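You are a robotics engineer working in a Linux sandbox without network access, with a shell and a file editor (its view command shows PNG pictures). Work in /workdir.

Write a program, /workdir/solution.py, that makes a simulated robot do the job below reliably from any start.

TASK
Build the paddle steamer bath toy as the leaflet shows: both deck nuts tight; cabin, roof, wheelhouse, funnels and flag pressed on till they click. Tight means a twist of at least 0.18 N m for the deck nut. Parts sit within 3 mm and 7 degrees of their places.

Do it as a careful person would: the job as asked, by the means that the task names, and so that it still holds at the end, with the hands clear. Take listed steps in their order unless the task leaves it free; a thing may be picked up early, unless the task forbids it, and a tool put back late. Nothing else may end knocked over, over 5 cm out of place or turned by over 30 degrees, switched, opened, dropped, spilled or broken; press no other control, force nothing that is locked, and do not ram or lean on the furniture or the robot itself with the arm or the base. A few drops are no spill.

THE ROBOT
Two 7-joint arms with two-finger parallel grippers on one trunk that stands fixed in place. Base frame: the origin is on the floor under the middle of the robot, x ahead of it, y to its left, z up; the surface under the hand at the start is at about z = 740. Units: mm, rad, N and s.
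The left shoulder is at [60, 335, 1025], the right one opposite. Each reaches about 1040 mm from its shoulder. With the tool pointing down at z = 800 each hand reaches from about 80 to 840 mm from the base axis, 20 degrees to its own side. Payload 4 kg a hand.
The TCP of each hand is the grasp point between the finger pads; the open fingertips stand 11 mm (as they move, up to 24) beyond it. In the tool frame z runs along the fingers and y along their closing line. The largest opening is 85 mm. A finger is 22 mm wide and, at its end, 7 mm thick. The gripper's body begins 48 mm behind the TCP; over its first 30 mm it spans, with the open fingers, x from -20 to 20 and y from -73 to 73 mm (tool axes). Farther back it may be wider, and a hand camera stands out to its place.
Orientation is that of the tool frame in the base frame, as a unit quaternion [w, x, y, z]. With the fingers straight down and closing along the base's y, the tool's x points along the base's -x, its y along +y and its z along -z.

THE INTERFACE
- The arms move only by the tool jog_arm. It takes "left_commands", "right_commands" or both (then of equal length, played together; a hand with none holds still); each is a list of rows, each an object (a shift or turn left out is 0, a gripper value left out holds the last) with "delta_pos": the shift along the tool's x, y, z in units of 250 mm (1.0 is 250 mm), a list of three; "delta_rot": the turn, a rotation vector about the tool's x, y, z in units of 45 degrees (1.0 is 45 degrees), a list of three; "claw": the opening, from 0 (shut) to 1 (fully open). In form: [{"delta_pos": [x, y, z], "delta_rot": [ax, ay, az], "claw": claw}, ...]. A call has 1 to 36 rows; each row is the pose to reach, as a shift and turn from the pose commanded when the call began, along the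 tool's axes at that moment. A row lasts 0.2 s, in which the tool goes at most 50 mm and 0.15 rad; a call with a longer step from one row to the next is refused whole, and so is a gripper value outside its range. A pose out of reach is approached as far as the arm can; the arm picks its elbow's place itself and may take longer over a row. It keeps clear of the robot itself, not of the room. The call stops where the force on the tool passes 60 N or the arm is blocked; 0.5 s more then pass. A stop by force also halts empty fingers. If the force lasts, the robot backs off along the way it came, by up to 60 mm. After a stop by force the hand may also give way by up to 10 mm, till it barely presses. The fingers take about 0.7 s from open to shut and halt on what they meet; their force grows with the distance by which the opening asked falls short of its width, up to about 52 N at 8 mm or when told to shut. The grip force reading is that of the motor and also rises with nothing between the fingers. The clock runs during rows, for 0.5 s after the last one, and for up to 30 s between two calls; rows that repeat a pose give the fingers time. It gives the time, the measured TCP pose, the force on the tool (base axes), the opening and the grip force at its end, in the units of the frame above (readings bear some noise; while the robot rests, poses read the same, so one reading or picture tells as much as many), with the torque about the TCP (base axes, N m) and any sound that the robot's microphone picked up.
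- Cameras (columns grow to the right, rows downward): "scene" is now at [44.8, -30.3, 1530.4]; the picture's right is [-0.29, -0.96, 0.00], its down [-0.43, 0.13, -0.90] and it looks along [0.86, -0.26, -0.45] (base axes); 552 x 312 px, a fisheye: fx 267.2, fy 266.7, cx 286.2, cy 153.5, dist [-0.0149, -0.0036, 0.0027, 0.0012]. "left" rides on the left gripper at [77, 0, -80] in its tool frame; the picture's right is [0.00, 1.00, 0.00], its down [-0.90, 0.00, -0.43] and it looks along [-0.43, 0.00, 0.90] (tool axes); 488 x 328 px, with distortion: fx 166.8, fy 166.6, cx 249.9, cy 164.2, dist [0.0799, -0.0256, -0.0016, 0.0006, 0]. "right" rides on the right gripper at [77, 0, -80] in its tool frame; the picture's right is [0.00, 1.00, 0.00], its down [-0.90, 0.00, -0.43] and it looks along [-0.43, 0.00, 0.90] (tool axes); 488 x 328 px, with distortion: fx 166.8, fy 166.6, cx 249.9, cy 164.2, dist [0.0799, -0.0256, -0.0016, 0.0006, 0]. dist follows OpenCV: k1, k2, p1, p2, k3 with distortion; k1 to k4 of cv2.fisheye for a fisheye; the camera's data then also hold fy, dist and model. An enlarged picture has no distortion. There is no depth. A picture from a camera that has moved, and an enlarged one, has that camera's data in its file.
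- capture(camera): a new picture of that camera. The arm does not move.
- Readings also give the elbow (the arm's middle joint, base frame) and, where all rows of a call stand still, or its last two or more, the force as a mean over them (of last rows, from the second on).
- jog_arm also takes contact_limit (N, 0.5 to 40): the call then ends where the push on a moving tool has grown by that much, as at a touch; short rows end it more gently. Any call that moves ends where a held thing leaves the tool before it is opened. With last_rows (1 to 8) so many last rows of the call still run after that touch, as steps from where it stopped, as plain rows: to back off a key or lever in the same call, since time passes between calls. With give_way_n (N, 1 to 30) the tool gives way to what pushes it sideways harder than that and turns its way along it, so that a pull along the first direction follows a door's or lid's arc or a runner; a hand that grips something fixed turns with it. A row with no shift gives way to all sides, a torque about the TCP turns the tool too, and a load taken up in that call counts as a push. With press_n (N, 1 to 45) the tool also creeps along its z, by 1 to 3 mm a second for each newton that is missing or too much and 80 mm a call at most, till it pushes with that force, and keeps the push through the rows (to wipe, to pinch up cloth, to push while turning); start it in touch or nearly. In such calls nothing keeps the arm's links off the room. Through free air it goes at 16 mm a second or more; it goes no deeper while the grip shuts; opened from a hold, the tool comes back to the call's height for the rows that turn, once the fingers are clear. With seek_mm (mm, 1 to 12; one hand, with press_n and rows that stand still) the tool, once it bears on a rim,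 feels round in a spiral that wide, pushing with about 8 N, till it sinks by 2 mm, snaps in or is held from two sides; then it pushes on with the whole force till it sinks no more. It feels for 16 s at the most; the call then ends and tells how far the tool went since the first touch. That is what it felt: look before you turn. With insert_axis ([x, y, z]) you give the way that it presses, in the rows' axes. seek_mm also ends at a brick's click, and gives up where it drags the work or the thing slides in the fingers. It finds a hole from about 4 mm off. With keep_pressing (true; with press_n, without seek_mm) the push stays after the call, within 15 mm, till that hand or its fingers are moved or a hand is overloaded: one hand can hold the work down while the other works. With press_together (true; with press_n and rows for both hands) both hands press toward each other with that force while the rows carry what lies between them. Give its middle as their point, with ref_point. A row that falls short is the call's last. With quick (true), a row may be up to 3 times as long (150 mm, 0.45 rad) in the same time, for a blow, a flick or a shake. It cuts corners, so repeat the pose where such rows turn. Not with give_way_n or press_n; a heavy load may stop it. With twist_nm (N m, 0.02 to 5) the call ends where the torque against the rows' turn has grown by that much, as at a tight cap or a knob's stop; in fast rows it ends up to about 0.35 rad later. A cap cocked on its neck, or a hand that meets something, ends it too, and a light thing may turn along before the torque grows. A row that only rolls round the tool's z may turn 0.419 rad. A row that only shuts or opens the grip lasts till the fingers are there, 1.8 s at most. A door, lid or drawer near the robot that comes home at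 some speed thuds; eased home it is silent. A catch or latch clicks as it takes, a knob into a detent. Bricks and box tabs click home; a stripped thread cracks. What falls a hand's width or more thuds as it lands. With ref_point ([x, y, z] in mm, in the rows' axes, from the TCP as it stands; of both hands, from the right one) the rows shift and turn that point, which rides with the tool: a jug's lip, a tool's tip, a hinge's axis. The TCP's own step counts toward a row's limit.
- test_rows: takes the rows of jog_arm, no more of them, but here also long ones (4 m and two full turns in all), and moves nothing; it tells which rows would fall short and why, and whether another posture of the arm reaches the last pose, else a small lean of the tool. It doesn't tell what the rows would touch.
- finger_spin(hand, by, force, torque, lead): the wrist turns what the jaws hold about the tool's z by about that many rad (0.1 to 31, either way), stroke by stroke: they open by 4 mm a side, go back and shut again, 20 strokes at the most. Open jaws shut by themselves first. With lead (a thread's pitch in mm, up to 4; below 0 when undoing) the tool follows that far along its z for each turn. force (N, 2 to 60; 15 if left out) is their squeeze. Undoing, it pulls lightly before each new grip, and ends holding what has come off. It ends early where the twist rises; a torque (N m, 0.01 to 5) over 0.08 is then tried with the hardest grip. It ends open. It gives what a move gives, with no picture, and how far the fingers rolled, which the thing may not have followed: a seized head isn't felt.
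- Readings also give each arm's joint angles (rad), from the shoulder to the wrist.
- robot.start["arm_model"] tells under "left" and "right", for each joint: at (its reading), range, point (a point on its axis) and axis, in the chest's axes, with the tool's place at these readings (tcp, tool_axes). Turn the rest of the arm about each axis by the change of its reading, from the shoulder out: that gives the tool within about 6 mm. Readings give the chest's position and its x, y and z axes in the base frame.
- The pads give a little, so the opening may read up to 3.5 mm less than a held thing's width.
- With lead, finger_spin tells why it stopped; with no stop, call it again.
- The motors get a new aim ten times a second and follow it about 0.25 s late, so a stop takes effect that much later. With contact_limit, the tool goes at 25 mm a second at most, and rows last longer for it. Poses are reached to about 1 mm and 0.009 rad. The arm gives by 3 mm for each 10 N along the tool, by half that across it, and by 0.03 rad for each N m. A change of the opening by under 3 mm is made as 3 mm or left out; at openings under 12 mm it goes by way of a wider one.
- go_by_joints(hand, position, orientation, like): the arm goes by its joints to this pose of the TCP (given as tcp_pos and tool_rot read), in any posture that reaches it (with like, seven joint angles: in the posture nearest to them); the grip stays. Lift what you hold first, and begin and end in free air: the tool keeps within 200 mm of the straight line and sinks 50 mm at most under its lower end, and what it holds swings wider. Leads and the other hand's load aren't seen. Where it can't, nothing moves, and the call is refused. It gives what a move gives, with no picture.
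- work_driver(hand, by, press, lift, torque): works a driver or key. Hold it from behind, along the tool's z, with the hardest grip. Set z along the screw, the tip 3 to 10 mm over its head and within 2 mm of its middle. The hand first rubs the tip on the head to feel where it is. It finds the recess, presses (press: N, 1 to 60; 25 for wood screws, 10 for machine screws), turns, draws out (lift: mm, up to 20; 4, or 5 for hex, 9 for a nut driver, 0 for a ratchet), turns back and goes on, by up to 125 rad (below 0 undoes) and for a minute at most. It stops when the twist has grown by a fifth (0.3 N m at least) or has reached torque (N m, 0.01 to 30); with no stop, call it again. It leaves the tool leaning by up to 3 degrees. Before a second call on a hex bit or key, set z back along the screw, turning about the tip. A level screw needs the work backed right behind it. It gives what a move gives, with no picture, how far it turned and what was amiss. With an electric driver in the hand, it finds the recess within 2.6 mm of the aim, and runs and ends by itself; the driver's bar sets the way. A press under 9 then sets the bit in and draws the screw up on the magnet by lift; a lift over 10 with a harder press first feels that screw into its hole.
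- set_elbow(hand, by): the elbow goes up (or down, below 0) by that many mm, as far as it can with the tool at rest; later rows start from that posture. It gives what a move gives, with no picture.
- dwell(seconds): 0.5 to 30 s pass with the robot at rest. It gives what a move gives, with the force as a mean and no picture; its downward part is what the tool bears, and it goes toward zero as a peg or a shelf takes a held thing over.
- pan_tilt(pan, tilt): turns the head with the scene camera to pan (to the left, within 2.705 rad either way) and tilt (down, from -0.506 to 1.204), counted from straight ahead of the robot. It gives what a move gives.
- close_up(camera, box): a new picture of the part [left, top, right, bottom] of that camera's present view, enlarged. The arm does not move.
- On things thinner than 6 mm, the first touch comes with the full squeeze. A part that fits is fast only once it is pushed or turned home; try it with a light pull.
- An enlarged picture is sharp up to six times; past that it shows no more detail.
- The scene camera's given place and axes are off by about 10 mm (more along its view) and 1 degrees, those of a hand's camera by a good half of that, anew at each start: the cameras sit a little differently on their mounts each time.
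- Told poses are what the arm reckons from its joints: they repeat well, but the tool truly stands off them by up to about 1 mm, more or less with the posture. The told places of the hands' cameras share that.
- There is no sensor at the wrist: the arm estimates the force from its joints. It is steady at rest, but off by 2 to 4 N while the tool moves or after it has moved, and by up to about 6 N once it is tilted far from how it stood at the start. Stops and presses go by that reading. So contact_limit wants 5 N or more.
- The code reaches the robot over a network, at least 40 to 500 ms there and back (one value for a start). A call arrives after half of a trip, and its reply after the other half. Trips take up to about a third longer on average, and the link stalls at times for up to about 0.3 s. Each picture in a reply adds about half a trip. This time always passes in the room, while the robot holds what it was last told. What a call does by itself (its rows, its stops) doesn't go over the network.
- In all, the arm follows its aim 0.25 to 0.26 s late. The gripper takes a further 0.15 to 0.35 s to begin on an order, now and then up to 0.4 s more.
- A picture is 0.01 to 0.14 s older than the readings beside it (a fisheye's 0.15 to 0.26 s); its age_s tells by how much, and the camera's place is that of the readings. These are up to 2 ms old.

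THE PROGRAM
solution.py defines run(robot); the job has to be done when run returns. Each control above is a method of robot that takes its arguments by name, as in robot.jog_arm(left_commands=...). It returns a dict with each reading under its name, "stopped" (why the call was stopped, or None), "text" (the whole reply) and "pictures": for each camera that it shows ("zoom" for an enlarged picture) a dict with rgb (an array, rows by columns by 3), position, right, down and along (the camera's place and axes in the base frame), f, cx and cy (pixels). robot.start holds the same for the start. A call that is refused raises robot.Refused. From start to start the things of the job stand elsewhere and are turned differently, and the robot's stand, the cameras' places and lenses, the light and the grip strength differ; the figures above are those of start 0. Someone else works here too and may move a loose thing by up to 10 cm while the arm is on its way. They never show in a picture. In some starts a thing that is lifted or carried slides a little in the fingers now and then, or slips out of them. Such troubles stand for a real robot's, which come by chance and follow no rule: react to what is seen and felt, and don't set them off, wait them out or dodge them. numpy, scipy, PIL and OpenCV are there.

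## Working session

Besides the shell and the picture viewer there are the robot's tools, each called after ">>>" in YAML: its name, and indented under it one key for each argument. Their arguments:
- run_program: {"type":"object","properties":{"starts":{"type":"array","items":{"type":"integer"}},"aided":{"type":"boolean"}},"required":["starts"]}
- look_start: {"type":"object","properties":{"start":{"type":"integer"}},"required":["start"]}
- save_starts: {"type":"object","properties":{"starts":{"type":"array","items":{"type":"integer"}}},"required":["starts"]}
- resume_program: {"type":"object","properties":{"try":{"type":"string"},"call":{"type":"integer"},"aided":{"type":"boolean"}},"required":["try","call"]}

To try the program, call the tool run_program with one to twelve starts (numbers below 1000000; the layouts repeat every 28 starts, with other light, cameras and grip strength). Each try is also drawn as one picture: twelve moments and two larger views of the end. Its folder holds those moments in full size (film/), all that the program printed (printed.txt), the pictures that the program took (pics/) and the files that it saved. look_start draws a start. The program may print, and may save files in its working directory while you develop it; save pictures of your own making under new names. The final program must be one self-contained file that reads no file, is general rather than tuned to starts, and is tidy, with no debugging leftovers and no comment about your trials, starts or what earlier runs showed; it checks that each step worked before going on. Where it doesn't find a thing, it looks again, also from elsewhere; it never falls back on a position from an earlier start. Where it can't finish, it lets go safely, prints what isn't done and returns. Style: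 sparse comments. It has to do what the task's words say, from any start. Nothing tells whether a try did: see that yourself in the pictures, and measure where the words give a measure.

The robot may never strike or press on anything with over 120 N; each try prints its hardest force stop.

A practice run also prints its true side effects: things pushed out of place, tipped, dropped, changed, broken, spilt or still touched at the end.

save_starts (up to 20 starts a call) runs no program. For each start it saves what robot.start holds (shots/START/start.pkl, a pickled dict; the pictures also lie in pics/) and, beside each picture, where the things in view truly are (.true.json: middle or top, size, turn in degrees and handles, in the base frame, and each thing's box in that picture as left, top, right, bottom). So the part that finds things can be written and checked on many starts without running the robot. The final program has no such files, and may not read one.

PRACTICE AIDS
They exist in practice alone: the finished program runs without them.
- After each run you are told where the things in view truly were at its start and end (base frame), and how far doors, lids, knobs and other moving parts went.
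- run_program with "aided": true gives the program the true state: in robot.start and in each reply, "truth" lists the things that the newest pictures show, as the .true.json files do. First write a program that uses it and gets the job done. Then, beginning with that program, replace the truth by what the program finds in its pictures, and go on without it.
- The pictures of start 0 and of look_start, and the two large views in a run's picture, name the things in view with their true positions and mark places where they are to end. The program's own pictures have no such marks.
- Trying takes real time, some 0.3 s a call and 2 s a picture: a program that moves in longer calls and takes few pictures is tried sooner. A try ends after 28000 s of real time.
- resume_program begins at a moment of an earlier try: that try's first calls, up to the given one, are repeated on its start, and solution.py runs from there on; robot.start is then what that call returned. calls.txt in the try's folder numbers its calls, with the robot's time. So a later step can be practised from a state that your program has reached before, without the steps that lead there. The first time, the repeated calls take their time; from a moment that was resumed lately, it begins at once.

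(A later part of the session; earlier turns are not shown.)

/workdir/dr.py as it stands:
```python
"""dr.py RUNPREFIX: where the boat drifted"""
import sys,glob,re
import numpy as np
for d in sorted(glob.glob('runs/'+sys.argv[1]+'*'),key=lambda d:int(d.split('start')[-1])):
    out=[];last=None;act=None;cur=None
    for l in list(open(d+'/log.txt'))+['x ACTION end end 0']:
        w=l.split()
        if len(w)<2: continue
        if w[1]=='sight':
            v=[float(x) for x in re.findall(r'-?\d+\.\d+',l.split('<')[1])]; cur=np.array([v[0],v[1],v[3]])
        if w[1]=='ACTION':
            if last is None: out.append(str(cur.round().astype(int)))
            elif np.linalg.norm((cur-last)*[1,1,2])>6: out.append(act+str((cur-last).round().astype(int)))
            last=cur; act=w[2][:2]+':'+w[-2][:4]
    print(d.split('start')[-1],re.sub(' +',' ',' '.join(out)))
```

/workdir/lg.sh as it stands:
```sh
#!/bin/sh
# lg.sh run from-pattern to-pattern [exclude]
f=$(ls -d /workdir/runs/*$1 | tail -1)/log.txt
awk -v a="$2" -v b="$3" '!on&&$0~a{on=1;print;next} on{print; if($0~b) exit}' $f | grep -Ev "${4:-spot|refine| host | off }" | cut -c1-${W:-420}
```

```bash
cd /workdir && sed -i 's/if w\[1\]==.ACTION.:/if w[1]=="ACTION" and cur is not None:/' dr.py; grep -E " fin |keep_pr|RESULT deck nut|plan (deck nut|spot)" runs/025_start151/log.txt | sed -E 's/by=22 force=20 torque=0.2[57] lead=1.25 //; s/fingers rolled//; s/the twist at the wrist//' | awk '{$1="";print}' | cut -c1-150 | sed -n 11,34p; echo; W=220 sh lg.sh 025_start171 "ACTION bring wheelh" "ZZZ" " off |jog . [0-9]| boat | host |error" | grep -v "sight" | head -64 | cut -c1-170
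```

```text
 fin r 642.0 -104.0 816.5 F -2 1 0 o 40.3 0 : 12.566 | strokes: 5
 fin r 641.6 -104.6 817.4 F -0 2 1 o 39.7 0 : 9.652 | strokes: 7 | stopped: rose to the torque asked for
 RESULT deck nut 0.58 1.00 <0.0 -0.0 0.9 r 0.0 -0.2 -0.0>
 plan deck nut right True 0.05 27 41 41 [578.1 -335.0 771.5 0.01 -0.02 0.00 15.39] [599.9 65.7 814.2 0.00 0.00 0.00 148.5]
 plan deck nut right True -0.38 27 41 41 [577.5 -335.5 771.9 0.00 0.00 0.00 13.62] [599.9 65.7 814.2 0.00 0.00 0.00 148.5]
 RESULT deck nut 0.64 1.00 <-0.1 0.6 7.7 r -0.8 -0.1 0.0>
 plan spot to press on right True 1.69 0 14 14 [637.0 -105.3 835.3 0.45 -0.26 0.00 60.0] [637.0 -105.3 835.3 0.45 -0.26 0.00 60.0]
 plan spot to press on right True 1.27 0 14 14 [637.4 -105.9 835.1 0.45 -0.26 0.00 60.0] [637.4 -105.9 835.1 0.45 -0.26 0.00 60.0]
 jog r press_n=15 keep_pr=True 637.7 -106.9 830.6 F -6 0 17 o 0.0 35
 plan deck nut left True 0.07 27 41 41 [601.9 66.9 821.4 0.01 -0.01 0.00 57.4] [601.9 66.9 821.4 0.01 -0.01 0.00 57.4]
 RESULT deck nut 0.73 1.00 <0.4 0.4 8.9 r -0.2 -0.5 0.0>
 plan deck nut left True -0.39 27 41 41 [600.3 67.8 822.5 -0.00 -0.00 -0.00 60.0] [600.3 67.8 822.5 -0.00 0.00 0.00 -30.0]
 fin l 600.4 66.9 820.5 F -0 0 1 o 40.9 0 : 17.453 | strokes: 6
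 fin l 598.5 69.8 818.4 F 0 1 1 o 40.9 0 : 15.533 | strokes: 6
 fin l 598.3 67.9 817.1 F 1 -0 2 o 0.0 36 : 0.0 | strokes: 0 | stopped: the grip shut on nothing
 RESULT deck nut 0.73 1.00 <-0.0 0.2 1.9 r 0.6 0.1 0.0>
 plan spot to press on right True 1.87 0 14 14 [639.3 -102.8 836.0 0.30 0.17 0.00 -60.0] [639.3 -102.8 836.0 0.30 0.17 0.00 -60.0]
 plan spot to press on right True 1.47 0 14 14 [639.1 -101.7 835.5 0.30 0.17 0.00 -60.0] [639.1 -101.7 835.5 0.30 0.17 0.00 -60.0]
 jog r press_n=15 keep_pr=True 640.2 -102.4 830.9 F -4 0 16 o 0.0 35
 plan deck nut left True 0.07 27 41 41 [563.0 54.3 816.1 0.01 0.01 0.00 103.4] [563.0 54.3 816.1 0.01 0.01 0.00 103.4]
 RESULT deck nut 0.71 1.00 <-0.7 0.7 1.4 r -0.0 -0.4 0.0>
 plan deck nut left True -0.39 27 41 41 [562.8 52.6 815.3 0.00 -0.00 0.00 105.0] [562.8 52.6 815.3 0.00 -0.00 0.00 90.0]
 fin l 563.7 52.8 818.0 F 0 0 1 o 38.4 0 : 4.328 | strokes: 3 | stopped: rose to the torque asked for
 RESULT deck nut 0.73 0.76 <-1.0 -0.0 0.9 r 0.2 0.1 0.0>

#284 ACTION bring wheelhouse 1016.5
#284 plan wheelhouse right False 8.75 39 53 53 [973.4 -182.0 763.3 0.46 -0.75 0.00 32.2] [618.8 -462.1 763.5 0.84 -0.23 0.00 75.0]
#285 spot wheelhouse 0.95 1.00 <979.1 -175.6 740.8 h 46.3 0.5 -2.4>
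#287 refine wheelhouse 0.95 <979.3 -175.7 740.5 h 46.2 0.1 43.2> 0.94 <978.9 -175.5 742.0 h 46.3 1.1 -21.1>
#287 plan wheelhouse right False 8.26 39 53 53 [968.6 -182.1 764.1 0.45 -0.75 0.00 31.2] [618.8 -462.1 763.5 0.84 -0.23 0.00 75.0]
  c411 jog r contact=7 967.7 -181.9 762.6 F 0 -2 7 o 53.1 0 
#289 refine wheelhouse 0.70 <979.1 -175.8 743.0 h 46.3 0.1 43.7> 0.77 <977.8 -174.8 744.2 h 46.4 4.5 -32.4>
!! Trying again: the fingers missed the wheelhouse
#289 ACTION bring wheelhouse 1039.5
#289 plan wheelhouse right False 11.25 39 53 53 [968.5 -182.3 766.5 0.45 -0.74 0.00 31.3] [618.8 -462.1 763.5 0.84 -0.23 0.00 75.0]
#290 spot wheelhouse 0.97 1.00 <979.9 -173.4 740.9 h 31.6 1.1 -125.6>
#292 refine wheelhouse 0.97 <979.9 -173.6 740.7 h 31.5 0.2 -144.6> 0.93 <979.6 -173.3 742.3 h 31.6 1.5 -101.3>
#292 plan wheelhouse right True 6.20 32 46 46 [967.2 -181.4 762.2 0.55 -0.90 0.00 31.5] [584.0 128.4 850.5 1.01 -0.28 0.00 74.7]
  c421 jog r contact=7 966.6 -181.5 761.4 F -2 -2 7 o 46.4 1 
#294 refine wheelhouse 0.87 <979.7 -173.9 742.9 h 31.5 0.0 -20.3> 0.86 <979.6 -173.8 743.1 h 31.5 0.3 -83.7>
#296 hold 0.67 0.83 <-0.9 0.3 -0.2 r 0.1 -0.6 -0.0>
#299 hold 0.65 0.83 <0.1 0.0 -0.1 r 0.1 -0.2 -0.0>
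#302 hold 0.64 0.83 <0.0 -0.0 0.0 r 0.0 0.0 -0.0>
  c438 jog r contact=8 583.1 132.4 858.2 F -1 -1 2 o 32.0 54 TOUCH
#304 LEFT wheelhouse 10.62
  c439 jog r contact=12 583.1 132.5 858.1 F -0 -1 1 o 32.0 54 TOUCH
  c441 jog r press_n=12 seek_mm=3 582.5 128.5 851.2 F 2 -1 2 o 32.0 54 the right tool went since the first touch: [-0.7, -3.4, -6.8] | stopped in row 10 (right hand): it 
#304 SOUGHT wheelhouse 3.62
#308 RESULT wheelhouse 0.60 1.00 <-1.0 -0.1 2.9 r 0.1 0.6 -0.3>
#308 ACTION press_home wheelhouse 1082.3
#308 plan spot to press on left True 0.01 0 14 14 [586.8 142.3 889.8 -0.00 0.00 -0.00 0.00] [586.8 142.3 889.8 -0.00 0.00 -0.00 0.00]
#309 plan spot to press on left True -0.39 0 14 14 [587.8 142.2 889.3 -0.00 0.00 -0.00 -0.00] [587.8 142.2 889.3 -0.00 0.00 -0.00 -0.00]
  c455 jog l contact=7 587.1 142.9 889.5 F -1 2 -1 o 0.0 43 
  c456 jog l contact=6 587.0 142.9 879.5 F -1 2 2 o 0.0 44 TOUCH
  c457 jog l press_n=20 586.6 142.8 879.0 F -3 3 21 o 0.0 44 
  c458 jog l press_n=32 586.3 143.0 877.8 F -5 4 34 o 0.0 44 heard: snap
#313 RESULT wheelhouse 0.69 0.99 <-1.0 -0.3 -0.2 r -0.2 -0.2 -0.4>
CHECKPOINT 8 call 465 t 1117.4
#313 ACTION bring funnel 1117.4
#313 plan funnel right True 8.62 23 37 37 [722.4 -53.5 772.3 0.01 -0.01 0.00 17.58] [589.0 90.8 850.7 1.36 0.79 0.00 120.4]
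#317 spot funnel 0.77 1.00 <701.3 -65.4 753.2 h -144.3 90.5 17.9>
#319 refine funnel 0.77 <701.4 -65.4 753.1 h -161.2 90.1 17.9> 0.78 <701.8 -65.3 754.0 h -77.1 90.1 17.9>
#319 plan funnel left True 5.35 24 38 38 [731.5 -51.2 769.2 -0.25 -0.08 -0.00 17.87] [567.0 96.4 861.7 1.12 -1.10 0.00 45.4]
#323 spot funnel 0.83 1.00 <702.4 -65.2 752.0 h 0.3 89.6 18.8>
#325 refine funnel 0.83 <702.3 -65.3 751.9 h 17.6 89.9 18.7> 0.83 <702.5 -65.2 752.0 h -25.4 89.5 18.8>
#325 plan funnel right True 8.82 23 37 37 [723.1 -58.2 772.1 0.00 -0.00 0.00 18.70] [589.0 90.8 850.7 1.36 0.79 0.00 120.4]
#329 spot funnel 0.77 1.00 <701.0 -65.7 753.2 h -143.1 90.5 17.9>
#331 refine funnel 0.76 <701.2 -65.6 753.2 h -160.6 90.1 17.9> 0.76 <701.6 -65.5 754.0 h 112.9 90.1 17.9>
#331 plan funnel left True 5.35 24 38 38 [731.3 -51.4 769.3 -0.25 -0.08 -0.00 17.88] [567.0 96.4 861.7 1.12 -1.10 0.00 45.4]
#335 spot funnel 0.81 1.00 <702.5 -65.1 752.4 h 4.9 89.4 18.8>
#337 refine funnel 0.81 <702.1 -65.3 751.9 h 17.7 89.9 18.7> 0.81 <702.3 -65.2 752.0 h 76.9 89.5 18.8>
#337 plan funnel right True 8.85 23 37 37 [722.9 -58.3 772.1 0.00 -0.00 0.00 18.69] [589.0 90.8 850.7 1.36 0.79 0.00 120.4]
#341 spot funnel 0.77 1.00 <701.5 -65.4 753.3 h -138.6 90.5 17.8>
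#343 refine funnel 0.76 <701.6 -65.4 753.2 h -160.5 90.1 17.8> 0.78 <702.1 -65.2 754.0 h 114.5 90.1 17.8>
#343 plan funnel left True 5.37 24 38 38 [731.7 -51.2 769.2 -0.25 -0.08 -0.00 17.79] [567.0 96.4 861.7 1.12 -1.10 0.00 45.4]
#346 spot funnel 0.81 1.00 <702.2 -65.0 751.9 h 27.8 89.5 18.8>
#348 refine funnel 0.81 <702.0 -65.1 751.8 h 18.1 89.9 18.7> 0.81 <702.2 -65.0 751.9 h 60.5 89.4 18.8>
#348 plan funnel right True 8.76 23 32.0 37 [722.8 -58.0 772.1 0.00 -0.00 0.00 18.68] [589.0 90.8 850.7 1.36 0.79 0.00 120.4]
#352 spot funnel 0.76 1.00 <701.3 -65.3 753.2 h -138.4 90.5 17.8>
#354 refine funnel 0.76 <701.4 -65.2 753.2 h -159.9 90.1 17.8> 0.77 <701.8 -65.1 754.0 h 115.3 90.1 17.8>
!! Trying again: no plan for the funnel holds
#354 ACTION bring funnel 1270.5
#354 plan funnel left True 5.36 24 38 38 [731.5 -51.0 769.3 -0.25 -0.08 -0.00 17.80] [567.0 96.4 861.7 1.12 -1.10 0.00 45.4]
#358 spot funnel 0.81 1.00 <702.5 -65.2 752.3 h 23.0 89.2 18.8>
#360 refine funnel 0.81 <702.1 -65.4 751.8 h 17.7 89.9 18.7> 0.81 <702.3 -65.3 752.0 h 90.5 89.3 18.8>
#360 plan funnel right True 8.87 23 37 37 [722.9 -58.4 772.1 0.00 -0.00 0.00 18.70] [589.0 90.8 850.7 1.36 0.79 0.00 120.4]
#364 spot funnel 0.77 1.00 <701.4 -65.5 753.5 h -136.3 90.6 17.9>
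#366 refine funnel 0.77 <701.4 -65.4 753.4 h -160.4 90.1 17.8> 0.77 <701.9 -65.3 754.3 h 112.4 90.1 17.9>
#366 plan funnel left True 5.37 24 38 38 [731.6 -51.2 769.4 -0.25 -0.08 -0.00 17.84] [567.0 96.4 861.7 1.12 -1.10 0.00 45.4]
```

```bash
cd /workdir && W=170 sh lg.sh 025_start152 "ACTION bring cabin" "hold" " host |error" | head -30; echo; grep -B22 -A3 "boat is not" runs/025_start154/log.txt | grep -v " host "| cut -c1-170; echo;  grep -B12 -A5 "fingers missed" runs/025_start158/log.txt | cut -c1-170; echo; grep -E "mount|head|hull has|spot hull" runs/025_start156/log.txt | cut -c1-150 | head -12
```

```text
#188 ACTION bring cabin 831.3
#188 plan cabin right False 8.24 54 68.0 68 [790.9 -204.8 776.0 0.00 -0.14 0.00 90.3] [557.8 201.5 775.8 0.09 -0.09 0.00 135.0]
  c278 jog l 249.8 519.5 1001.6 F 0 -2 -2 o 84.8 0 
  c280 jog r 778.3 -194.5 828.3 F 0 0 1 o 85.3 0 
  c281 jog r 790.5 -206.0 825.6 F 0 2 -0 o 85.3 0 
#194 spot cabin 0.76 1.00 <789.2 -207.3 744.4 h 90.0 0.5 -62.3>
#196 refine cabin 0.75 <789.3 -207.5 744.3 h 90.0 0.1 -77.0> 0.75 <789.1 -207.2 744.6 h 90.0 0.6 -65.0>
#196 plan cabin right False 8.35 54 68.0 68 [787.5 -203.5 776.1 0.00 -0.14 0.00 90.0] [558.0 198.3 771.8 0.14 -0.00 0.00 180.0]
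  c283 jog r 790.5 -206.0 825.7 F 0 2 -0 o 68.5 0 
  c284 jog r 786.2 -203.2 810.1 F -1 0 1 o 68.5 0 
  c285 jog r contact=7 786.7 -203.2 775.6 F -0 1 0 o 68.5 0 
#198 refine cabin 0.73 <789.3 -207.2 744.8 h 90.1 0.2 -84.0> 0.73 <789.3 -207.1 744.9 h 90.1 0.3 -62.7>
  c287 jog r 786.8 -203.1 776.1 F -0 1 3 o 54.5 46 
#198 off <-0.0 0.5 -0.1 r 0.3 -0.0 -0.1>
  c288 jog r 786.9 -203.5 825.4 F 0 2 -1 o 54.5 46 
  c290 jog r 559.9 198.0 862.3 F -0 2 -1 o 54.5 46 
  c291 jog r 558.3 199.1 822.2 F 1 1 -1 o 54.5 46 
#199 hold 0.62 0.96 <0.8 0.5 0.1 r 1.4 -0.4 0.2>

  c132 jog l 601.8 14.8 857.3 F 2 0 0 o 45.1 46 
#112 hold 0.64 0.74 <-0.1 0.5 2.7 r -0.0 0.3 0.1>
#113 boat 0.00 0.00 [0.00 0.00 0.00 0.00 0.00 0.00 0.00]
#114 error [1.22 -0.61 -24.4] 1.36
  c135 jog l 603.1 13.8 832.4 F 1 -1 1 o 45.1 46 
#115 hold 0.73 0.74 <-0.0 0.2 -0.2 r 0.1 0.1 -0.0>
#116 boat 0.00 0.00 [0.00 0.00 0.00 0.00 0.00 0.00 0.00]
#117 error [0.16 0.13 -0.12] 0.24
  c138 jog l contact=8 604.0 13.7 823.0 F 0 -2 1 o 45.1 46 TOUCH
#117 LEFT deck 11.72
  c139 jog l contact=12 603.9 13.7 822.9 F 0 -1 1 o 45.1 47 TOUCH
  c141 jog l press_n=12 seek_mm=3 601.2 14.2 811.1 F 1 -1 1 o 45.1 47 the left tool went since the first touch: [-2.7, 0.3, -11.4] | stopped in row 10 (left hand): it san
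#117 SOUGHT deck -0.18
  c142 jog l 601.2 14.2 811.1 F 1 -1 1 o 57.9 0 
  c143 jog l 601.8 14.1 861.2 F 1 -1 -0 o 57.9 0 
  c144 jog l 601.7 14.1 861.1 F 1 -1 -1 o 85.1 0 
#119 sight 0.22 0.22 [2.75 6.08 0.02 -0.04 0.09 -0.06 0.22] <606.5 28.6 739.8 h -121.0 0.1 30.1>
#120 spot boat 0.23 0.25 <605.9 29.0 740.1 h -121.0 1.2 -8.5>
#122 sight 0.23 0.22 [2.77 6.13 -0.03 -0.05 0.11 -0.05 0.23] <606.5 28.6 739.8 h -121.0 0.2 31.2>
#124 spot boat 0.30 0.20 <605.5 29.1 740.1 h -121.0 1.5 -30.4>
!! Trying again: the boat is not where it was
CHECKPOINT 3 call 148 t 276.9
#124 ACTION bring deck nut 276.9
#124 plan deck nut left True 0.04 27 41 41 [574.3 -139.2 767.5 -0.00 -0.01 -0.00 -59.3] [558.5 -61.1 814.3 -0.00 0.00 0.00 -134.8]

  c491 jog r 713.6 -398.7 882.7 F 0 -1 1 o 85.2 0 
  c492 jog r 713.6 -398.8 882.8 F -0 -1 1 o 27.1 0 
  c493 jog r 714.3 -399.0 822.3 F 1 0 2 o 27.1 0 
#315 spot funnel 0.65 0.94 <743.1 -374.0 755.7 h -123.0 89.8 -131.3>
#317 refine funnel 0.65 <743.2 -374.0 755.7 h -130.8 90.0 -131.3> 0.65 <743.3 -373.9 755.5 h -81.9 89.9 -131.3>
#317 plan funnel right True 5.46 24 27.0 38 [719.5 -401.0 772.2 0.13 -0.11 0.00 -131.3] [599.3 -51.3 864.6 1.36 0.32 0.00 103.5]
  c495 jog r 714.4 -399.1 822.4 F 1 0 2 o 27.1 0 
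  c496 jog r 719.5 -401.6 806.6 F -0 1 1 o 27.1 0 
  c497 jog r contact=7 719.8 -402.0 771.4 F -1 0 2 o 27.1 0 
#319 refine funnel 0.34 <743.2 -374.0 755.7 h -132.2 90.0 -131.3> 0.34 <743.4 -373.8 755.4 h 163.5 89.9 -131.3>
  c499 jog r 719.7 -402.0 771.3 F -1 0 2 o 0.0 41 
#319 off <-0.2 0.1 0.1 r 0.0 -0.2 0.3>
!! Trying again: the fingers missed the funnel
  c500 jog r 719.7 -402.0 771.3 F -1 0 2 o 6.0 0 
  c501 jog r 719.5 -401.6 822.0 F -0 -0 -1 o 6.0 0 
  c502 jog r 719.4 -401.6 821.9 F -1 -0 -1 o 85.2 0 
#319 ACTION bring funnel 1192.4
#319 plan funnel right True 8.04 24 27.0 38 [719.5 -400.9 772.2 0.13 -0.11 0.00 48.7] [603.3 -49.8 864.6 1.23 0.66 0.00 -61.5]

#4 spot hull 0.66 1.00 <676.0 -13.4 737.7 h 152.4 2.1 -23.0>
#5 spot hull 0.83 1.00 <696.8 -7.6 740.6 h 152.6 0.3 77.3>
#6 spot hull 0.89 1.00 <697.6 -3.3 742.4 h 152.6 0.4 149.4>
#8 spot hull 0.81 0.99 <693.5 -1.3 741.6 h 152.8 0.4 -104.6>
#8 mount right <1.1 1.5 2.4 r -0.3 -0.2 -0.2> <694.8 -4.5 740.0 h 152.8 0.0 0.0> rms 0.19 [0.98 1.01 1.01]
#12 spot hull 0.79 0.99 <694.3 -7.3 733.9 h 153.3 1.1 -102.3>
#15 spot hull 0.89 0.91 <695.2 -2.8 733.0 h 153.2 0.9 178.8>
#18 spot hull 0.85 0.99 <699.1 -2.4 734.1 h 152.8 1.2 96.0>
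#18 mount left <-0.2 -3.8 -8.3 r -0.8 0.2 0.4> <695.2 -4.5 740.0 h 152.8 0.0 0.0> rms 0.34 [1.00 1.01 0.99]
!! Trying again: the hull has moved
#28 spot hull 0.61 1.00 <673.9 -11.7 738.6 h 152.4 3.8 -89.8>
#31 spot hull 0.83 1.00 <695.3 -4.2 739.7 h 152.8 0.0 125.4>
```

```bash
cd /workdir && ls && wc -l src/* && cat src/a_geom.py src/b_parts.py
```

```text
an1.py
build.py
cal1.pkl
cal1.py
cal2.py
cal3.pkl
cal3.py
cal4.py
dr.py
ed.py
exp
lg.sh
lib.py
mos.py
pf.py
pics
rect.py
rs.py
runs
shape.json
shapes.py
shots
showlog.py
sm.sh
solution.py
src
st.py
start0
t1.py
t2.py
t3.py
t_area.py
t_col.py
t_crop.py
t_d2.py
t_dbg.py
t_hold.py
t_map.py
t_map2.py
t_mem.py
t_plan.py
t_survey.py
t_z.py
tab.py
tp.sh
ts.sh
vf.py
zs.py
   226 src/a_geom.py
   232 src/b_parts.py
   331 src/c_vision.py
   222 src/d_robot.py
   209 src/e_plan.py
   366 src/f_work.py
   252 src/g_build.py
    81 src/z_dev.py
  1919 total
"""Builds the paddle steamer bath toy with two arms.

Every part has a model made of convex solids. The models serve to find the parts in the
pictures, to measure them on the table and in the fingers, and to plan clear grasps.
"""
import collections
import functools
import itertools
import re

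import cv2
import numpy as np
from scipy.optimize import least_squares
from scipy.spatial import ConvexHull, KDTree
from scipy.spatial.transform import Rotation

inv = np.linalg.inv
norm = np.linalg.norm


# ---------------------------------------------------------------- poses

def shift(x=0.0, y=0.0, z=0.0):
    pose = np.eye(4)
    pose[:3, 3] = x, y, z
    return pose


def twist(vector):
    """Pose from three shifts (mm) and a rotation vector (rad)."""
    pose = shift(*vector[:3])
    pose[:3, :3] = cv2.Rodrigues(np.array(vector[3:6], float))[0]
    return pose


def untwist(pose):
    return np.r_[pose[:3, 3], Rotation.from_matrix(pose[:3, :3]).as_rotvec()]


def rx(degrees):
    return twist([0, 0, 0, np.radians(degrees), 0, 0])


def ry(degrees):
    return twist([0, 0, 0, 0, np.radians(degrees), 0])


def rz(degrees):
    return twist([0, 0, 0, 0, 0, np.radians(degrees)])


def apply(pose, points):
    return np.asarray(points, float) @ pose[:3, :3].T + pose[:3, 3]


def unit(v):
    return v / np.maximum(norm(v, axis=-1, keepdims=True), 1e-12)


def wrap(degrees):
    return (degrees + 180) % 360 - 180


def heading(v):
    return np.degrees(np.arctan2(v[1], v[0]))


def angle(a, b):
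    return np.degrees(np.arccos(np.clip(np.dot(a, b), -1, 1)))


def lean(pose):
    return angle(pose[:3, 2], [0, 0, 1])


def turn_between(a, b):
    return np.degrees(np.arccos(np.clip((np.sum(a[:3, :3] * b[:3, :3]) - 1) / 2, -1, 1)))


def about(point, pose):
    return shift(*point) @ pose @ inv(shift(*point))


def alike(a, b, mm, degrees):
    return norm((a - b)[:3, 3]) < mm and turn_between(a, b) < degrees


def ramp(x, low, high):
    return np.clip((x - low) / (high - low), 0, 1)


# ---------------------------------------------------------------- models

def grid(*axes):
    return np.array(list(itertools.product(*axes)), float)


def box(x0, x1, y0, y1, z0, z1):
    return grid((x0, x1), (y0, y1), (z0, z1))


def ring(radius, z, x=0.0, y=0.0, sides=28):
    a = np.arange(sides) * 2 * np.pi / sides
    return np.c_[x + radius * np.cos(a), y + radius * np.sin(a), np.full(sides, float(z))]


def lathe(profile, x=0.0, y=0.0):
    return np.vstack([ring(radius, z, x, y) for radius, z in profile])


def rod(radius, z0, z1, x=0.0, y=0.0):
    return lathe([(radius, z0), (radius, z1)], x, y)


def level(outline, z):
    return np.c_[outline, np.full(len(outline), float(z))]


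class Model:
    """Convex solids, each (colour, corners), and marks, each (colour, loop).

    A mark is the rim of a hole or a patch. It runs anticlockwise as seen from outside,
    and its colour is the one around it. A solid without a colour is not looked for in pictures.
    """

    def __init__(self, solids, marks=(), spacing=2.0, rounding=0.0):
        self.solids, self.marks = solids, marks
        self.rounding = np.broadcast_to(rounding, len(solids))
        self.corners = np.vstack([points for _, points in solids])
        hulls = [ConvexHull(points) for _, points in solids]
        planes = [h.equations[np.unique(h.equations.round(4) + 0.0, axis=0, return_index=True)[1]] for h in hulls]
        self.planes = np.vstack(planes)
        self.first = np.cumsum([0] + [len(p) for p in planes[:-1]])
        self.centre, self.half = (self.corners.min(0) + self.corners.max(0)) / 2, np.ptp(self.corners, axis=0) / 2
        self.radius = norm(self.corners - self.centre, axis=1).max()
        self._sample_edges(hulls, spacing)
        self.cloud = self._sample_faces(hulls, max(3.0, spacing))

    def _sample_edges(self, hulls, spacing):
        edges = []
        for (colour, points), hull, rounding in zip(self.solids, hulls, self.rounding):
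            normals = hull.equations[:, :3]
            for i, k in zip(*np.nonzero(hull.neighbors > np.arange(len(normals))[:, None])):
                j = hull.neighbors[i, k]
                if normals[i] @ normals[j] < 0.9995:
                    edges.append((*points[np.delete(hull.simplices[i], k)], normals[i], normals[j], colour, False, rounding))
        for colour, loop in self.marks:
            normal = unit(np.cross(loop[1] - loop[0], loop[2] - loop[1]))
            for a, b in zip(loop, np.roll(loop, -1, 0)):
                edges.append((a, b, normal, unit(np.cross(normal, b - a)), colour, True, 0))
        a, b, n1, n2, colour, mark, rounding = map(np.array, zip(*edges))
        count = np.maximum(1, np.round(norm(b - a, axis=1) / spacing)).astype(int)
        i = np.repeat(np.arange(len(a)), count)
        points = a[i] + (b - a)[i] * np.concatenate([(np.arange(n) + 0.5) / n for n in count])[:, None]
        exposed = np.ones(len(i), bool)
        for n, other in ((n1[i], n2[i]), (n2[i], n1[i])):
            inward = unit(n * np.sum(n * other, 1, keepdims=True) - other)
            exposed &= self.distance(points + 0.3 * inward + 0.05 * n) > 0.01
        keep = (exposed | mark[i]) & np.array([c is not None for c in colour])[i]
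        i = i[keep]
        self.points, self.tangents, self.lengths = points[keep], unit(b - a)[i], (norm(b - a, axis=1) / count)[i]
        self.n1, self.n2, self.colours, self.is_mark = n1[i], n2[i], colour[i], mark[i]
        cosines = np.sum(self.n1 * self.n2, 1, keepdims=True)
        self.sharp, self.fillets = cosines[:, 0] < 0.6, rounding[i, None]
        self.cores = self.points - self.fillets * (self.n1 + self.n2) / np.maximum(1 + cosines, 0.5)

    def _sample_faces(self, hulls, spacing):
        cloud = [self.corners]
        for hull in hulls:
            for a, b, c in hull.points[hull.simplices]:
                u, v = np.meshgrid(np.linspace(0, 1, 2 + int(norm(b - a) / spacing)),
                                   np.linspace(0, 1, 2 + int(norm(c - a) / spacing)))
                inside = u + v <= 1.001
                cloud.append(a + np.outer(u[inside], b - a) + np.outer(v[inside], c - a))
        cloud = np.vstack(cloud)
        return cloud[np.unique(np.round(cloud / spacing), axis=0, return_index=True)[1]]

    def distance(self, points):
        """Lower bound of each point's distance from the model, below zero inside it."""
        heights = (batch @ self.planes[:, :3].T + self.planes[:, 3] for batch in np.array_split(points, 1 + len(points) // 500))
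        return np.concatenate([np.maximum.reduceat(h, self.first, axis=1).min(1) for h in heights])

    def clearance(self, pose, cloud, enough):
        local = (cloud - pose[:3, 3]) @ pose[:3, :3]
        near = local[(np.abs(local - self.centre) < self.half + enough).all(1)]
        return min(enough, self.distance(near).min()) if len(near) else enough

    def hides(self, points, eye, grow=-0.03):
        if len(points) > 500:
            eye = np.broadcast_to(eye, points.shape)
            return np.concatenate([self.hides(points[i:i + 500], eye[i:i + 500], grow) for i in range(0, len(points), 500)])
        heights = points @ self.planes[:, :3].T + self.planes[:, 3] - grow
        rates = (eye - points) @ self.planes[:, :3].T + 1e-9
        t = -heights / rates
        enter = np.maximum.reduceat(np.where(rates < 0, t, 0), self.first, axis=1)
        leave = np.minimum.reduceat(np.where(rates > 0, t, 1), self.first, axis=1)
        return (np.maximum(enter, 0) < np.minimum(leave, 1)).any(1)

    def edges_seen(self, eye, most=1500):
        """Indices of the edge samples seen from eye, and which of them are outlines."""
        sight = unit(eye - self.points)
        d1, d2 = np.sum(sight * self.n1, 1), np.sum(sight * self.n2, 1)
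        outline = (d1 * d2 < 0) & ~self.is_mark
        crease = np.where(self.is_mark, d1 > 0.15, self.sharp & (np.minimum(d1, d2) > 0.15))
        i = np.nonzero(outline | crease)[0]
        i = i[::1 + len(i) // most]
        i = i[~self.hides(self.points[i], eye)]
        return i, outline[i] | self.is_mark[i]


def tip(opening):
    """How far the fingertips stand beyond the TCP."""
    return np.sqrt(57 ** 2 - (opening / 2 - 6) ** 2) - 33


@functools.lru_cache(None)
def gripper(opening):
    y, z = opening / 2, tip(opening)
    finger = [box(-11, 11, y, y + 7, z - 37.5, z), box(-9, 9, y + 1, y + 13.5, z - 42, z - 6),
              box(-14, 14, y + 1, y + 32, z - 62, z - 42),
              np.vstack([box(-14, 14, y + 18, y + 32, z - 55, z - 43), box(-14, 14, 48 + y / 5, 64 + y / 5, -85, -62)]),
              np.vstack([box(-20, 20, y + 1, y + 15, z - 48, z - 36), box(-20, 20, 5, 22, -80, -70)])]
    body = [np.vstack([box(-20, 20, -25, 25, -80, -62), box(-24, 24, -44, 44, -100, -82)]), rod(40, -140, -93),
            rod(47, -350, -138), box(-58, -33, -22, 22, -122, -77), box(35, 102, -17, 17, -120, -82),
            box(35, 88, -48, 48, -168, -133)]
    return Model([(None, p) for p in finger + [p * [1, -1, 1] for p in finger] + body], spacing=12)


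# ---------------------------------------------------------------- the kit (x runs from bow to stern)

def inset(outline, by):
    ahead = unit(np.roll(outline, -1, 0) - outline)[:, ::-1] * [-1, 1]
    behind = np.roll(ahead, 1, 0)
    return outline + (ahead + behind) * by / (1 + np.sum(ahead * behind, 1, keepdims=True))


def walls(bottom, top, height, thickness):
    ribs = np.stack([level(bottom, 0), level(inset(bottom, thickness), 0),
                     level(top, height), level(inset(top, thickness), height)], 1)
    return [np.vstack(pair) for pair in zip(ribs, np.roll(ribs, -1, 0))]


def on_side(azimuth, distance, loop):
    return apply(rz(azimuth) @ shift(0, -distance) @ rx(90), loop)


HALF_PLAN = np.array([(-125, 16), (-100, 32), (-65, 45), (110, 45), (130, 35), (140, 16)], float)
PLAN = np.vstack([[(-140, 0)], HALF_PLAN * [1, -1], HALF_PLAN[::-1]])
STUDS, MAST_X = (-72, 102), -111


def hull_model():
    keel = PLAN * [0.83, 0.86]
    red = [np.vstack([level(keel, 0), level(keel + (PLAN - keel) / 7, 6)]), rod(7.4, 24, 40, 149)]
    for wall in walls(keel, PLAN, 42, 4.1):
        if np.ptp(wall[:, 0]) < 100:
            red.append(wall)
            continue
        fore, aft = wall[wall[:, 0] < 0], wall[wall[:, 0] > 0]
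        notch = [fore * [0, 1, 1] + [x, 0, 0] for x in (25.5, 34.5)]
        sill = [np.vstack([rib[:2], rib[:2] + (rib[2:] - rib[:2]) * 29 / 42]) for rib in notch]
        red += [np.vstack([fore, notch[0]]), np.vstack([aft, notch[1]]), np.vstack(sill)]
    for s in (1, -1):
        red += [box(-56.5, 10.5, 18.4 * s, 21.5 * s, 1, 14), box(-23 + 30.4 * s, -23 + 33.5 * s, -21.5, 21.5, 1, 14)]
    red += [rod(6.1, 1, 42, x) for x in STUDS]
    studs = [("white", lathe([(4.1, 42), (4.1, 57.5), (3, 60)], x)) for x in STUDS]
    return Model([("red", p) for p in red] + studs, [("red", ring(4.65, 40, 149))], 3)


def tray(name, colour, fixtures):
    turns = np.radians([90 * corner + step for corner in range(4) for step in (1, 30, 60, 89)])
    circle = np.c_[np.cos(turns), np.sin(turns)]
    outline = np.sign(circle) * [127, 102] + 18 * circle
    model = Model([(colour, np.vstack([level(inset(outline, 2), 0), level(outline, 11)]))], spacing=5)
    model.sharp[:] = False
    rim = [(colour, p) for p in walls(outline, outline, 11, 4)]
    return Kind(name, model, yaws=30, obstacle=Model(rim + [(None, p) for p in fixtures], spacing=3))


def pinch(centre, width, depth, frames=(np.eye(4),), cost=0.0, final=True, tilts=range(0, 360, 10)):
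    """Grasps across the y of each frame, at each tilt, with the fingertips depth beyond centre.

    Only a final grasp may put the part in its place.
    """
    back = shift(0, 0, depth - tip(width))
    return [Grasp(shift(*centre) @ frame @ ry(tilt) @ rx(180) @ rz(flip) @ back, width, cost, final)
            for frame in frames for tilt in tilts for flip in (0, 180)]


def improvised_grasps(model, pose, floor):
    """Grasps from above on any two opposed bulges of a part as it lies."""
    points = apply(pose, np.vstack([model.cloud, model.points]))
    grasps = []
    for spin, roll in itertools.product(range(0, 180, 10), (0, -8, 8)):
        frame = shift(*apply(pose, model.centre)[:2], floor) @ rz(heading(pose[:3, np.argmin(np.abs(pose[2, :3]))]) + spin) @ rx(roll)
        local = apply(inv(frame), points)
        for aside, height in itertools.product(range(-28, 29, 4), (0.3, 3, 5.5, 8, 12)):
            beyond = np.maximum(np.abs(local[:, 0] - aside) - 10, height + 1 - local[:, 2])
            between, nearby = local[beyond < 0], local[beyond < 2.5, 1]
            if len(between) < 10:
                continue
            low, high = between[:, 1].min(), between[:, 1].max()
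            one, other = (between[np.abs(between[:, 1] - side) < 0.5, ::2] for side in (low, high))
            skew = max(norm(one[:, None] - other, axis=2).min() / (high - low + 1), (low - nearby.min()) / 3, (nearby.max() - high) / 3)
            if 7 < high - low < 72 and skew < 0.25:
                width = round(high - low)
                tool = inv(pose) @ frame @ shift(aside, (low + high) / 2, height + tip(width)) @ rx(180)
                cost = 1.5 + 8 * skew + abs(aside) / 20 + 2 * ramp(between[:, 2].max() - height, 8, 2)
                grasps += [Grasp(tool @ flip, width, cost, False) for flip in HALF_TURN]
    return grasps


class Kind:
    """A sort of thing. turns leave it unchanged; each of downs may point down when it rests."""

    def __init__(self, name, model, turns=(np.eye(4),), downs=((0, 0, -1),), grasps=(), yaws=180, obstacle=None):
        self.name, self.model, self.turns, self.grasps, self.yaws = name, model, np.array(turns), grasps, yaws
        self.obstacle = obstacle or model
        self.paint = model.solids[0][0]
        self.rests = []
        for down in downs:
            rest = twist(np.r_[0, 0, 0, Rotation.align_vectors([[0, 0, -1]], [down])[0].as_rotvec()])
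            self.rests.append(shift(*-apply(rest, model.centre)[:2], -apply(rest, model.corners)[:, 2].min()) @ rest)

    def resting_poses(self, step):
        """The different ways to rest at the origin, step degrees apart."""
        poses = []
        for rest in self.rests:
            folds = np.sum((rest @ self.turns @ inv(rest))[:, 2, 2] > 0.999)
            span = 360 / folds if folds < 8 else step
            poses += [rz(yaw) @ rest for yaw in np.arange(0, span - 1e-6, step) if abs(wrap(yaw)) <= self.yaws]
        return poses

    def rests_as_usual(self, pose):
        return np.max((self.rests[0] @ self.turns)[:, 2, :3] @ pose[2, :3]) > 0.9

    def steady(self, rest):
        corners = apply(rest, self.model.corners)
        return np.ptp(corners[corners[:, 2] < 0.6, :2], axis=0).max() > 0.45 * corners[:, 2].max()

    def settled(self, pose, floor):
        """The resting pose closest to pose."""
        ups = np.vstack([(rest @ self.turns)[:, 2, :3] for rest in self.rests]) @ pose[:3, :3].T
        up, centre = ups[np.argmax(ups[:, 2])], apply(pose, self.model.centre)
        pose = twist(np.r_[centre, unit(np.cross(up, [0, 0, 1])) * np.arccos(min(up[2], 1))]) @ shift(*-centre) @ pose
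        return shift(z=floor - apply(pose, self.model.corners)[:, 2].min()) @ pose

    def matched(self, pose, other):
        """Like nearest, but a round part is spun to match exactly."""
        pose = self.nearest(pose, other)
        return pose @ rz(heading((inv(pose) @ other)[:3, 0])) if len(self.turns) >= len(ROUND) else pose

    def nearest(self, pose, other):
        """Of the poses that look like pose, the one turned least from other."""
        poses = pose @ self.turns
        return poses[np.argmax(np.sum(poses[:, :3, :3] * other[:3, :3], (1, 2)))]


Grasp = collections.namedtuple("Grasp", "tool width cost final")
TRAY_FLOOR = 4
ROUND = [rz(a) for a in range(0, 360, 15)]
ACROSS = ROUND[:12]
HALF_TURN = [rz(0), rz(180)]
END_OR_SIDE = [(0, 0, -1), (1, 0, 0), (0, 0, 1)]
ANY_FACE = [(0, 0, -1), (0, 1, 0), (1, 0, 0), (0, 0, 1)]

MAST_HOLDER = (40, -88)
GREEN_TRAY = tray("green tray", "tray", [
    rod(7, 1, 18, *MAST_HOLDER), rod(7, 1, 40, -98, -86), rod(3, 1, 18, -45, -30), rod(4, 1, 11, -108, -34)])
GREY_TRAY = tray("grey tray", "grey", [box(x - 10, x + 10, y - 2, y + 2, 1, 10) for x in (-12, 102) for y in (-77, -43)])
LEAFLET = Kind("leaflet", Model([("white", apply(ry(30), box(0, 3, -210, 210, 3, 95)))], spacing=6), yaws=30, obstacle=Model(
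    [(None, np.vstack([box(2, 195, -217, 217, 0, 1), box(155, 195, -217, 217, 264, 265)]))], spacing=6))

HULL = Kind("hull", hull_model(), grasps=[
    g for s in (1, -1) for g in pinch((6, 41.5 * s, 32), 4, 10, [rx(-8.5 * s)])])
BALLAST = Kind(
    "ballast block", Model([("grey", box(-30, 30, -18, 18, -13, 13))], rounding=0.8),
    HALF_TURN + [rx(180), ry(180)], ANY_FACE[:3],
    pinch((0, 0, 0), 36, 2) + pinch((0, 0, 0), 26, 2, [rx(90)], 1, False))
AXLE = Kind(
    "paddle wheel axle", Model([("yellow", rod(28.7, 46.8, 67)), ("yellow", rod(28.7, -67, -46.8)),
                                ("white", rod(4.1, -69, 69)), ("white", rod(8.1, -24, 24))]),
    ROUND + [turn @ rx(180) for turn in ROUND], [(1, 0, 0), (0, 0, -1)], pinch((0, 0, 0), 16, 10, ACROSS))
DECK = Kind(
    "deck", Model([("cream", np.vstack([level(inset(PLAN, -0.45), z) for z in (3.5, 4)])), ("cream", box(-31, 61.4, -22.2, 22.2, 3.6, 16)),
                   ("cream", rod(7.6, 3.6, 20, MAST_X)), (None, np.vstack([level(PLAN, z) for z in (0, 3.2)]))],
                  [("cream", ring(4.4, 4, x)) for x in STUDS] + [("cream", ring(4.3, 20, MAST_X))], 3, (0, 0.8, 0, 0)),
    grasps=pinch((15, 0, 10), 44, 4.5) + pinch((-15, 0, 10), 44, 4.5, cost=1))
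NUT = Kind(
    "deck nut", Model([("blue", lathe([(13.45, 0), (13.45, 12), (11, 16.4)]))], [("blue", ring(4.5, 0)[::-1])], 1.5),
    ROUND, END_OR_SIDE, pinch((0, 0, 7), 27, 3, ACROSS) + pinch((0, 0, 10), 27, 2.3, ACROSS, 2))
CABIN = Kind(
    "cabin", Model([("white", box(-50, 50, -26, 26, 0, 30)), ("white", box(-46.1, 46.1, -22.2, 22.2, 2, 36))],
                   [("yellow", on_side(a, 26.4, ring(5, 0, x, 18, 16))) for a in (0, 180) for x in (-33, -11, 11, 33)],
                   rounding=(1.8, 0.3)),
    HALF_TURN, ANY_FACE,
    pinch((0, 0, 16), 52, 6) + pinch((30, 0, 16), 52, 6, cost=1) + pinch((-30, 0, 16), 52, 6, cost=1)
    + pinch((0, 0, 16.3), 57.7, 3.6, [rx(20), rx(-20)], 3, False))
ROOF = Kind(
    "cabin roof", Model([("blue", box(-50, 50, -26, 26, 0, 11)), ("blue", box(-44.1, -22.9, -12.5, 12.5, 2, 19))]
                        + [("blue", lathe([(8, 2), (8, 19.5), (7, 21)], x)) for x in (2, 34)], rounding=(1.5, 1, 0, 0)),
    downs=[(0, 0, -1), (0, 0, 1)],
    grasps=pinch((0, 0, 6), 52, 4.5) + pinch((25, 0, 6), 52, 4.5, cost=1) + pinch((-25, 0, 6), 52, 4.5, cost=1)
    + pinch((2, 0, 16), 16, 3.5, ACROSS[::3], 2))
WHEELHOUSE = Kind(
    "wheelhouse", Model([("yellow", box(-14, 14, -16, 16, 0, 26))],
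                        [("yellow", on_side(a + b, d, level([(-w, 13), (w, 13), (w, 22), (-w, 22)], 0.2)))
                         for a, d, w in ((0, 16, 10), (90, 14, 12)) for b in (0, 180)], 1.5, 2),
    HALF_TURN, ANY_FACE,
    pinch((0, 0, 13), 32, 6) + pinch((0, 0, 13), 28, 6, [rz(90)]) + pinch((0, 0, 13), 26, 6, [rx(90)], 1, False)
    + pinch((0, 0, 13), 39, 6, [rz(15), rz(-15)], 3, False) + pinch((0, 0, 13), 36, 6, [rz(75), rz(105)], 3, False))
FUNNEL = Kind(
    "funnel", Model([("red", rod(11.4, 0, 34.8)), ("dark", rod(12.05, 34.8, 44))],
                    [("dark", ring(8.4, 44)), ("red", ring(8.4, 0)[::-1])], 1.5),
    ROUND, END_OR_SIDE,
    pinch((0, 0, 22), 23, 7, ACROSS) + pinch((0, 0, 33), 24, 7, ACROSS, 0.5) + pinch((0, 0, 22), 23, 3.5, ACROSS, 2))
MAST = Kind(
    "mast", Model([("white", rod(6.2, 15, 60.2)), ("white", lathe([(4.1, 60.2), (4.1, 81.6), (3.4, 82.6)])),
                   ("white", lathe([(3.1, 82.6), (3.1, 97), (2.4, 98)])), ("white", lathe([(3.3, 0), (4.1, 1), (4.1, 15)]))], spacing=1.5),
    ROUND, END_OR_SIDE[:2], pinch((0, 0, 48), 12, 5, ACROSS))
BASKET = Kind(
    "lookout basket", Model([("red", lathe([(10, 0), (12, 2.2), (12.15, 14)]))], [("red", ring(10.1, 14)), ("red", ring(4.5, 0)[::-1])], 1.5),
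    ROUND, END_OR_SIDE, pinch((0, 0, 7), 24, 4.5, ACROSS) + pinch((0, 0, 10.5), 24, 3, ACROSS, 0.7))
FLAG = Kind(
    "flag", Model([("green", lathe([(6.15, 0), (6.15, 19.1), (4.15, 22)])),
                   ("green", np.array([(x, y, z) for y in (1, -1) for x, z in ((5, 4), (5, 20), (26, 12))], float))],
                  [("green", ring(3.4, 0)[::-1])], 1.2),
    downs=[(0, 0, -1), (0.2, 0.98, 0), (0.2, -0.98, 0)],
    grasps=pinch((0, 0, 12), 12, 6) + [
        g for s in (1, -1) for g in pinch((0, 0, 12), 12, 1.4, [rz(90 - 23 * s), rz(90 - 27 * s)], 1, tilts=[-90 * s])])
RUDDER = Kind(
    "rudder", Model([("yellow", lathe([(7.25, 0), (7.25, 14.1), (4.9, 16.1)])), ("yellow", lathe([(2.9, -18), (4.05, -16.7), (4.05, 1)])),
                     ("yellow", box(9.6, 29.9, -1.8, 1.8, -33.8, 2)), ("yellow", box(4, 16, -1.8, 1.8, 0.5, 7))], (), 1.5, (0, 0, 0.9, 0.4)),
    downs=[(0, 0, -1), (0.18, 0.98, 0), (0.18, -0.98, 0)],
    grasps=pinch((1, 0, 12), 14, 2.5) + [
        g for s in (1, -1) for g in pinch((0, 0, 19.3), 14, 5, [rz(90 - 10.2 * s)], 1, tilts=[-90 * s, -80 * s])])
SPOT = Kind("spot to press on", Model([("white", box(-1, 1, -1, 1, -3, -1))]), grasps=[
    Grasp(turn @ ry(tilt) @ shift(-9 * bool(tilt)) @ rx(180) @ flip @ shift(z=-tip(0)), 0, 0, True)
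    for turn in ROUND for tilt in range(0, 41, 10) for flip in HALF_TURN])

# entry: how far above its place a part first meets its host. askew: how else it may be set on, to be righted afterwards.
Step = collections.namedtuple("Step", "kind place host entry fastening askew", defaults=(None, ()))
STEPS = [
    Step(BALLAST, shift(-23, 0, 18), HULL, 9),
    Step(AXLE, shift(30, 0, 33) @ rx(90), HULL, 38),
    Step(DECK, shift(0, 0, 42.3), HULL, 18),
    Step(NUT, shift(STUDS[1], 0, 46.4), HULL, 14, "screw"),
    Step(NUT, shift(STUDS[0], 0, 46.4), HULL, 14, "screw"),
    Step(CABIN, shift(15, 0, 46.7), DECK, 12, "click"),
    Step(ROOF, shift(15, 0, 77.1), CABIN, 6, "click"),
    Step(WHEELHOUSE, shift(-19, 0, 88.2), ROOF, 8, "click"),
    Step(FUNNEL, shift(17, 0, 88.2), ROOF, 10, "click"),
    Step(FUNNEL, shift(49, 0, 88.2), ROOF, 10, "click"),
    Step(MAST, shift(MAST_X, 0, 47.3), DECK, 15),
    Step(BASKET, shift(MAST_X, 0, 107.4), MAST, 38),
    Step(FLAG, shift(MAST_X, 0, 129.3), MAST, 15.4, "click", ROUND[1:]),
    Step(RUDDER, shift(149, 0, 40), HULL, 18, None, [shift(z=8) @ rz(a) for a in range(-105, 106, 15)]),
]
```

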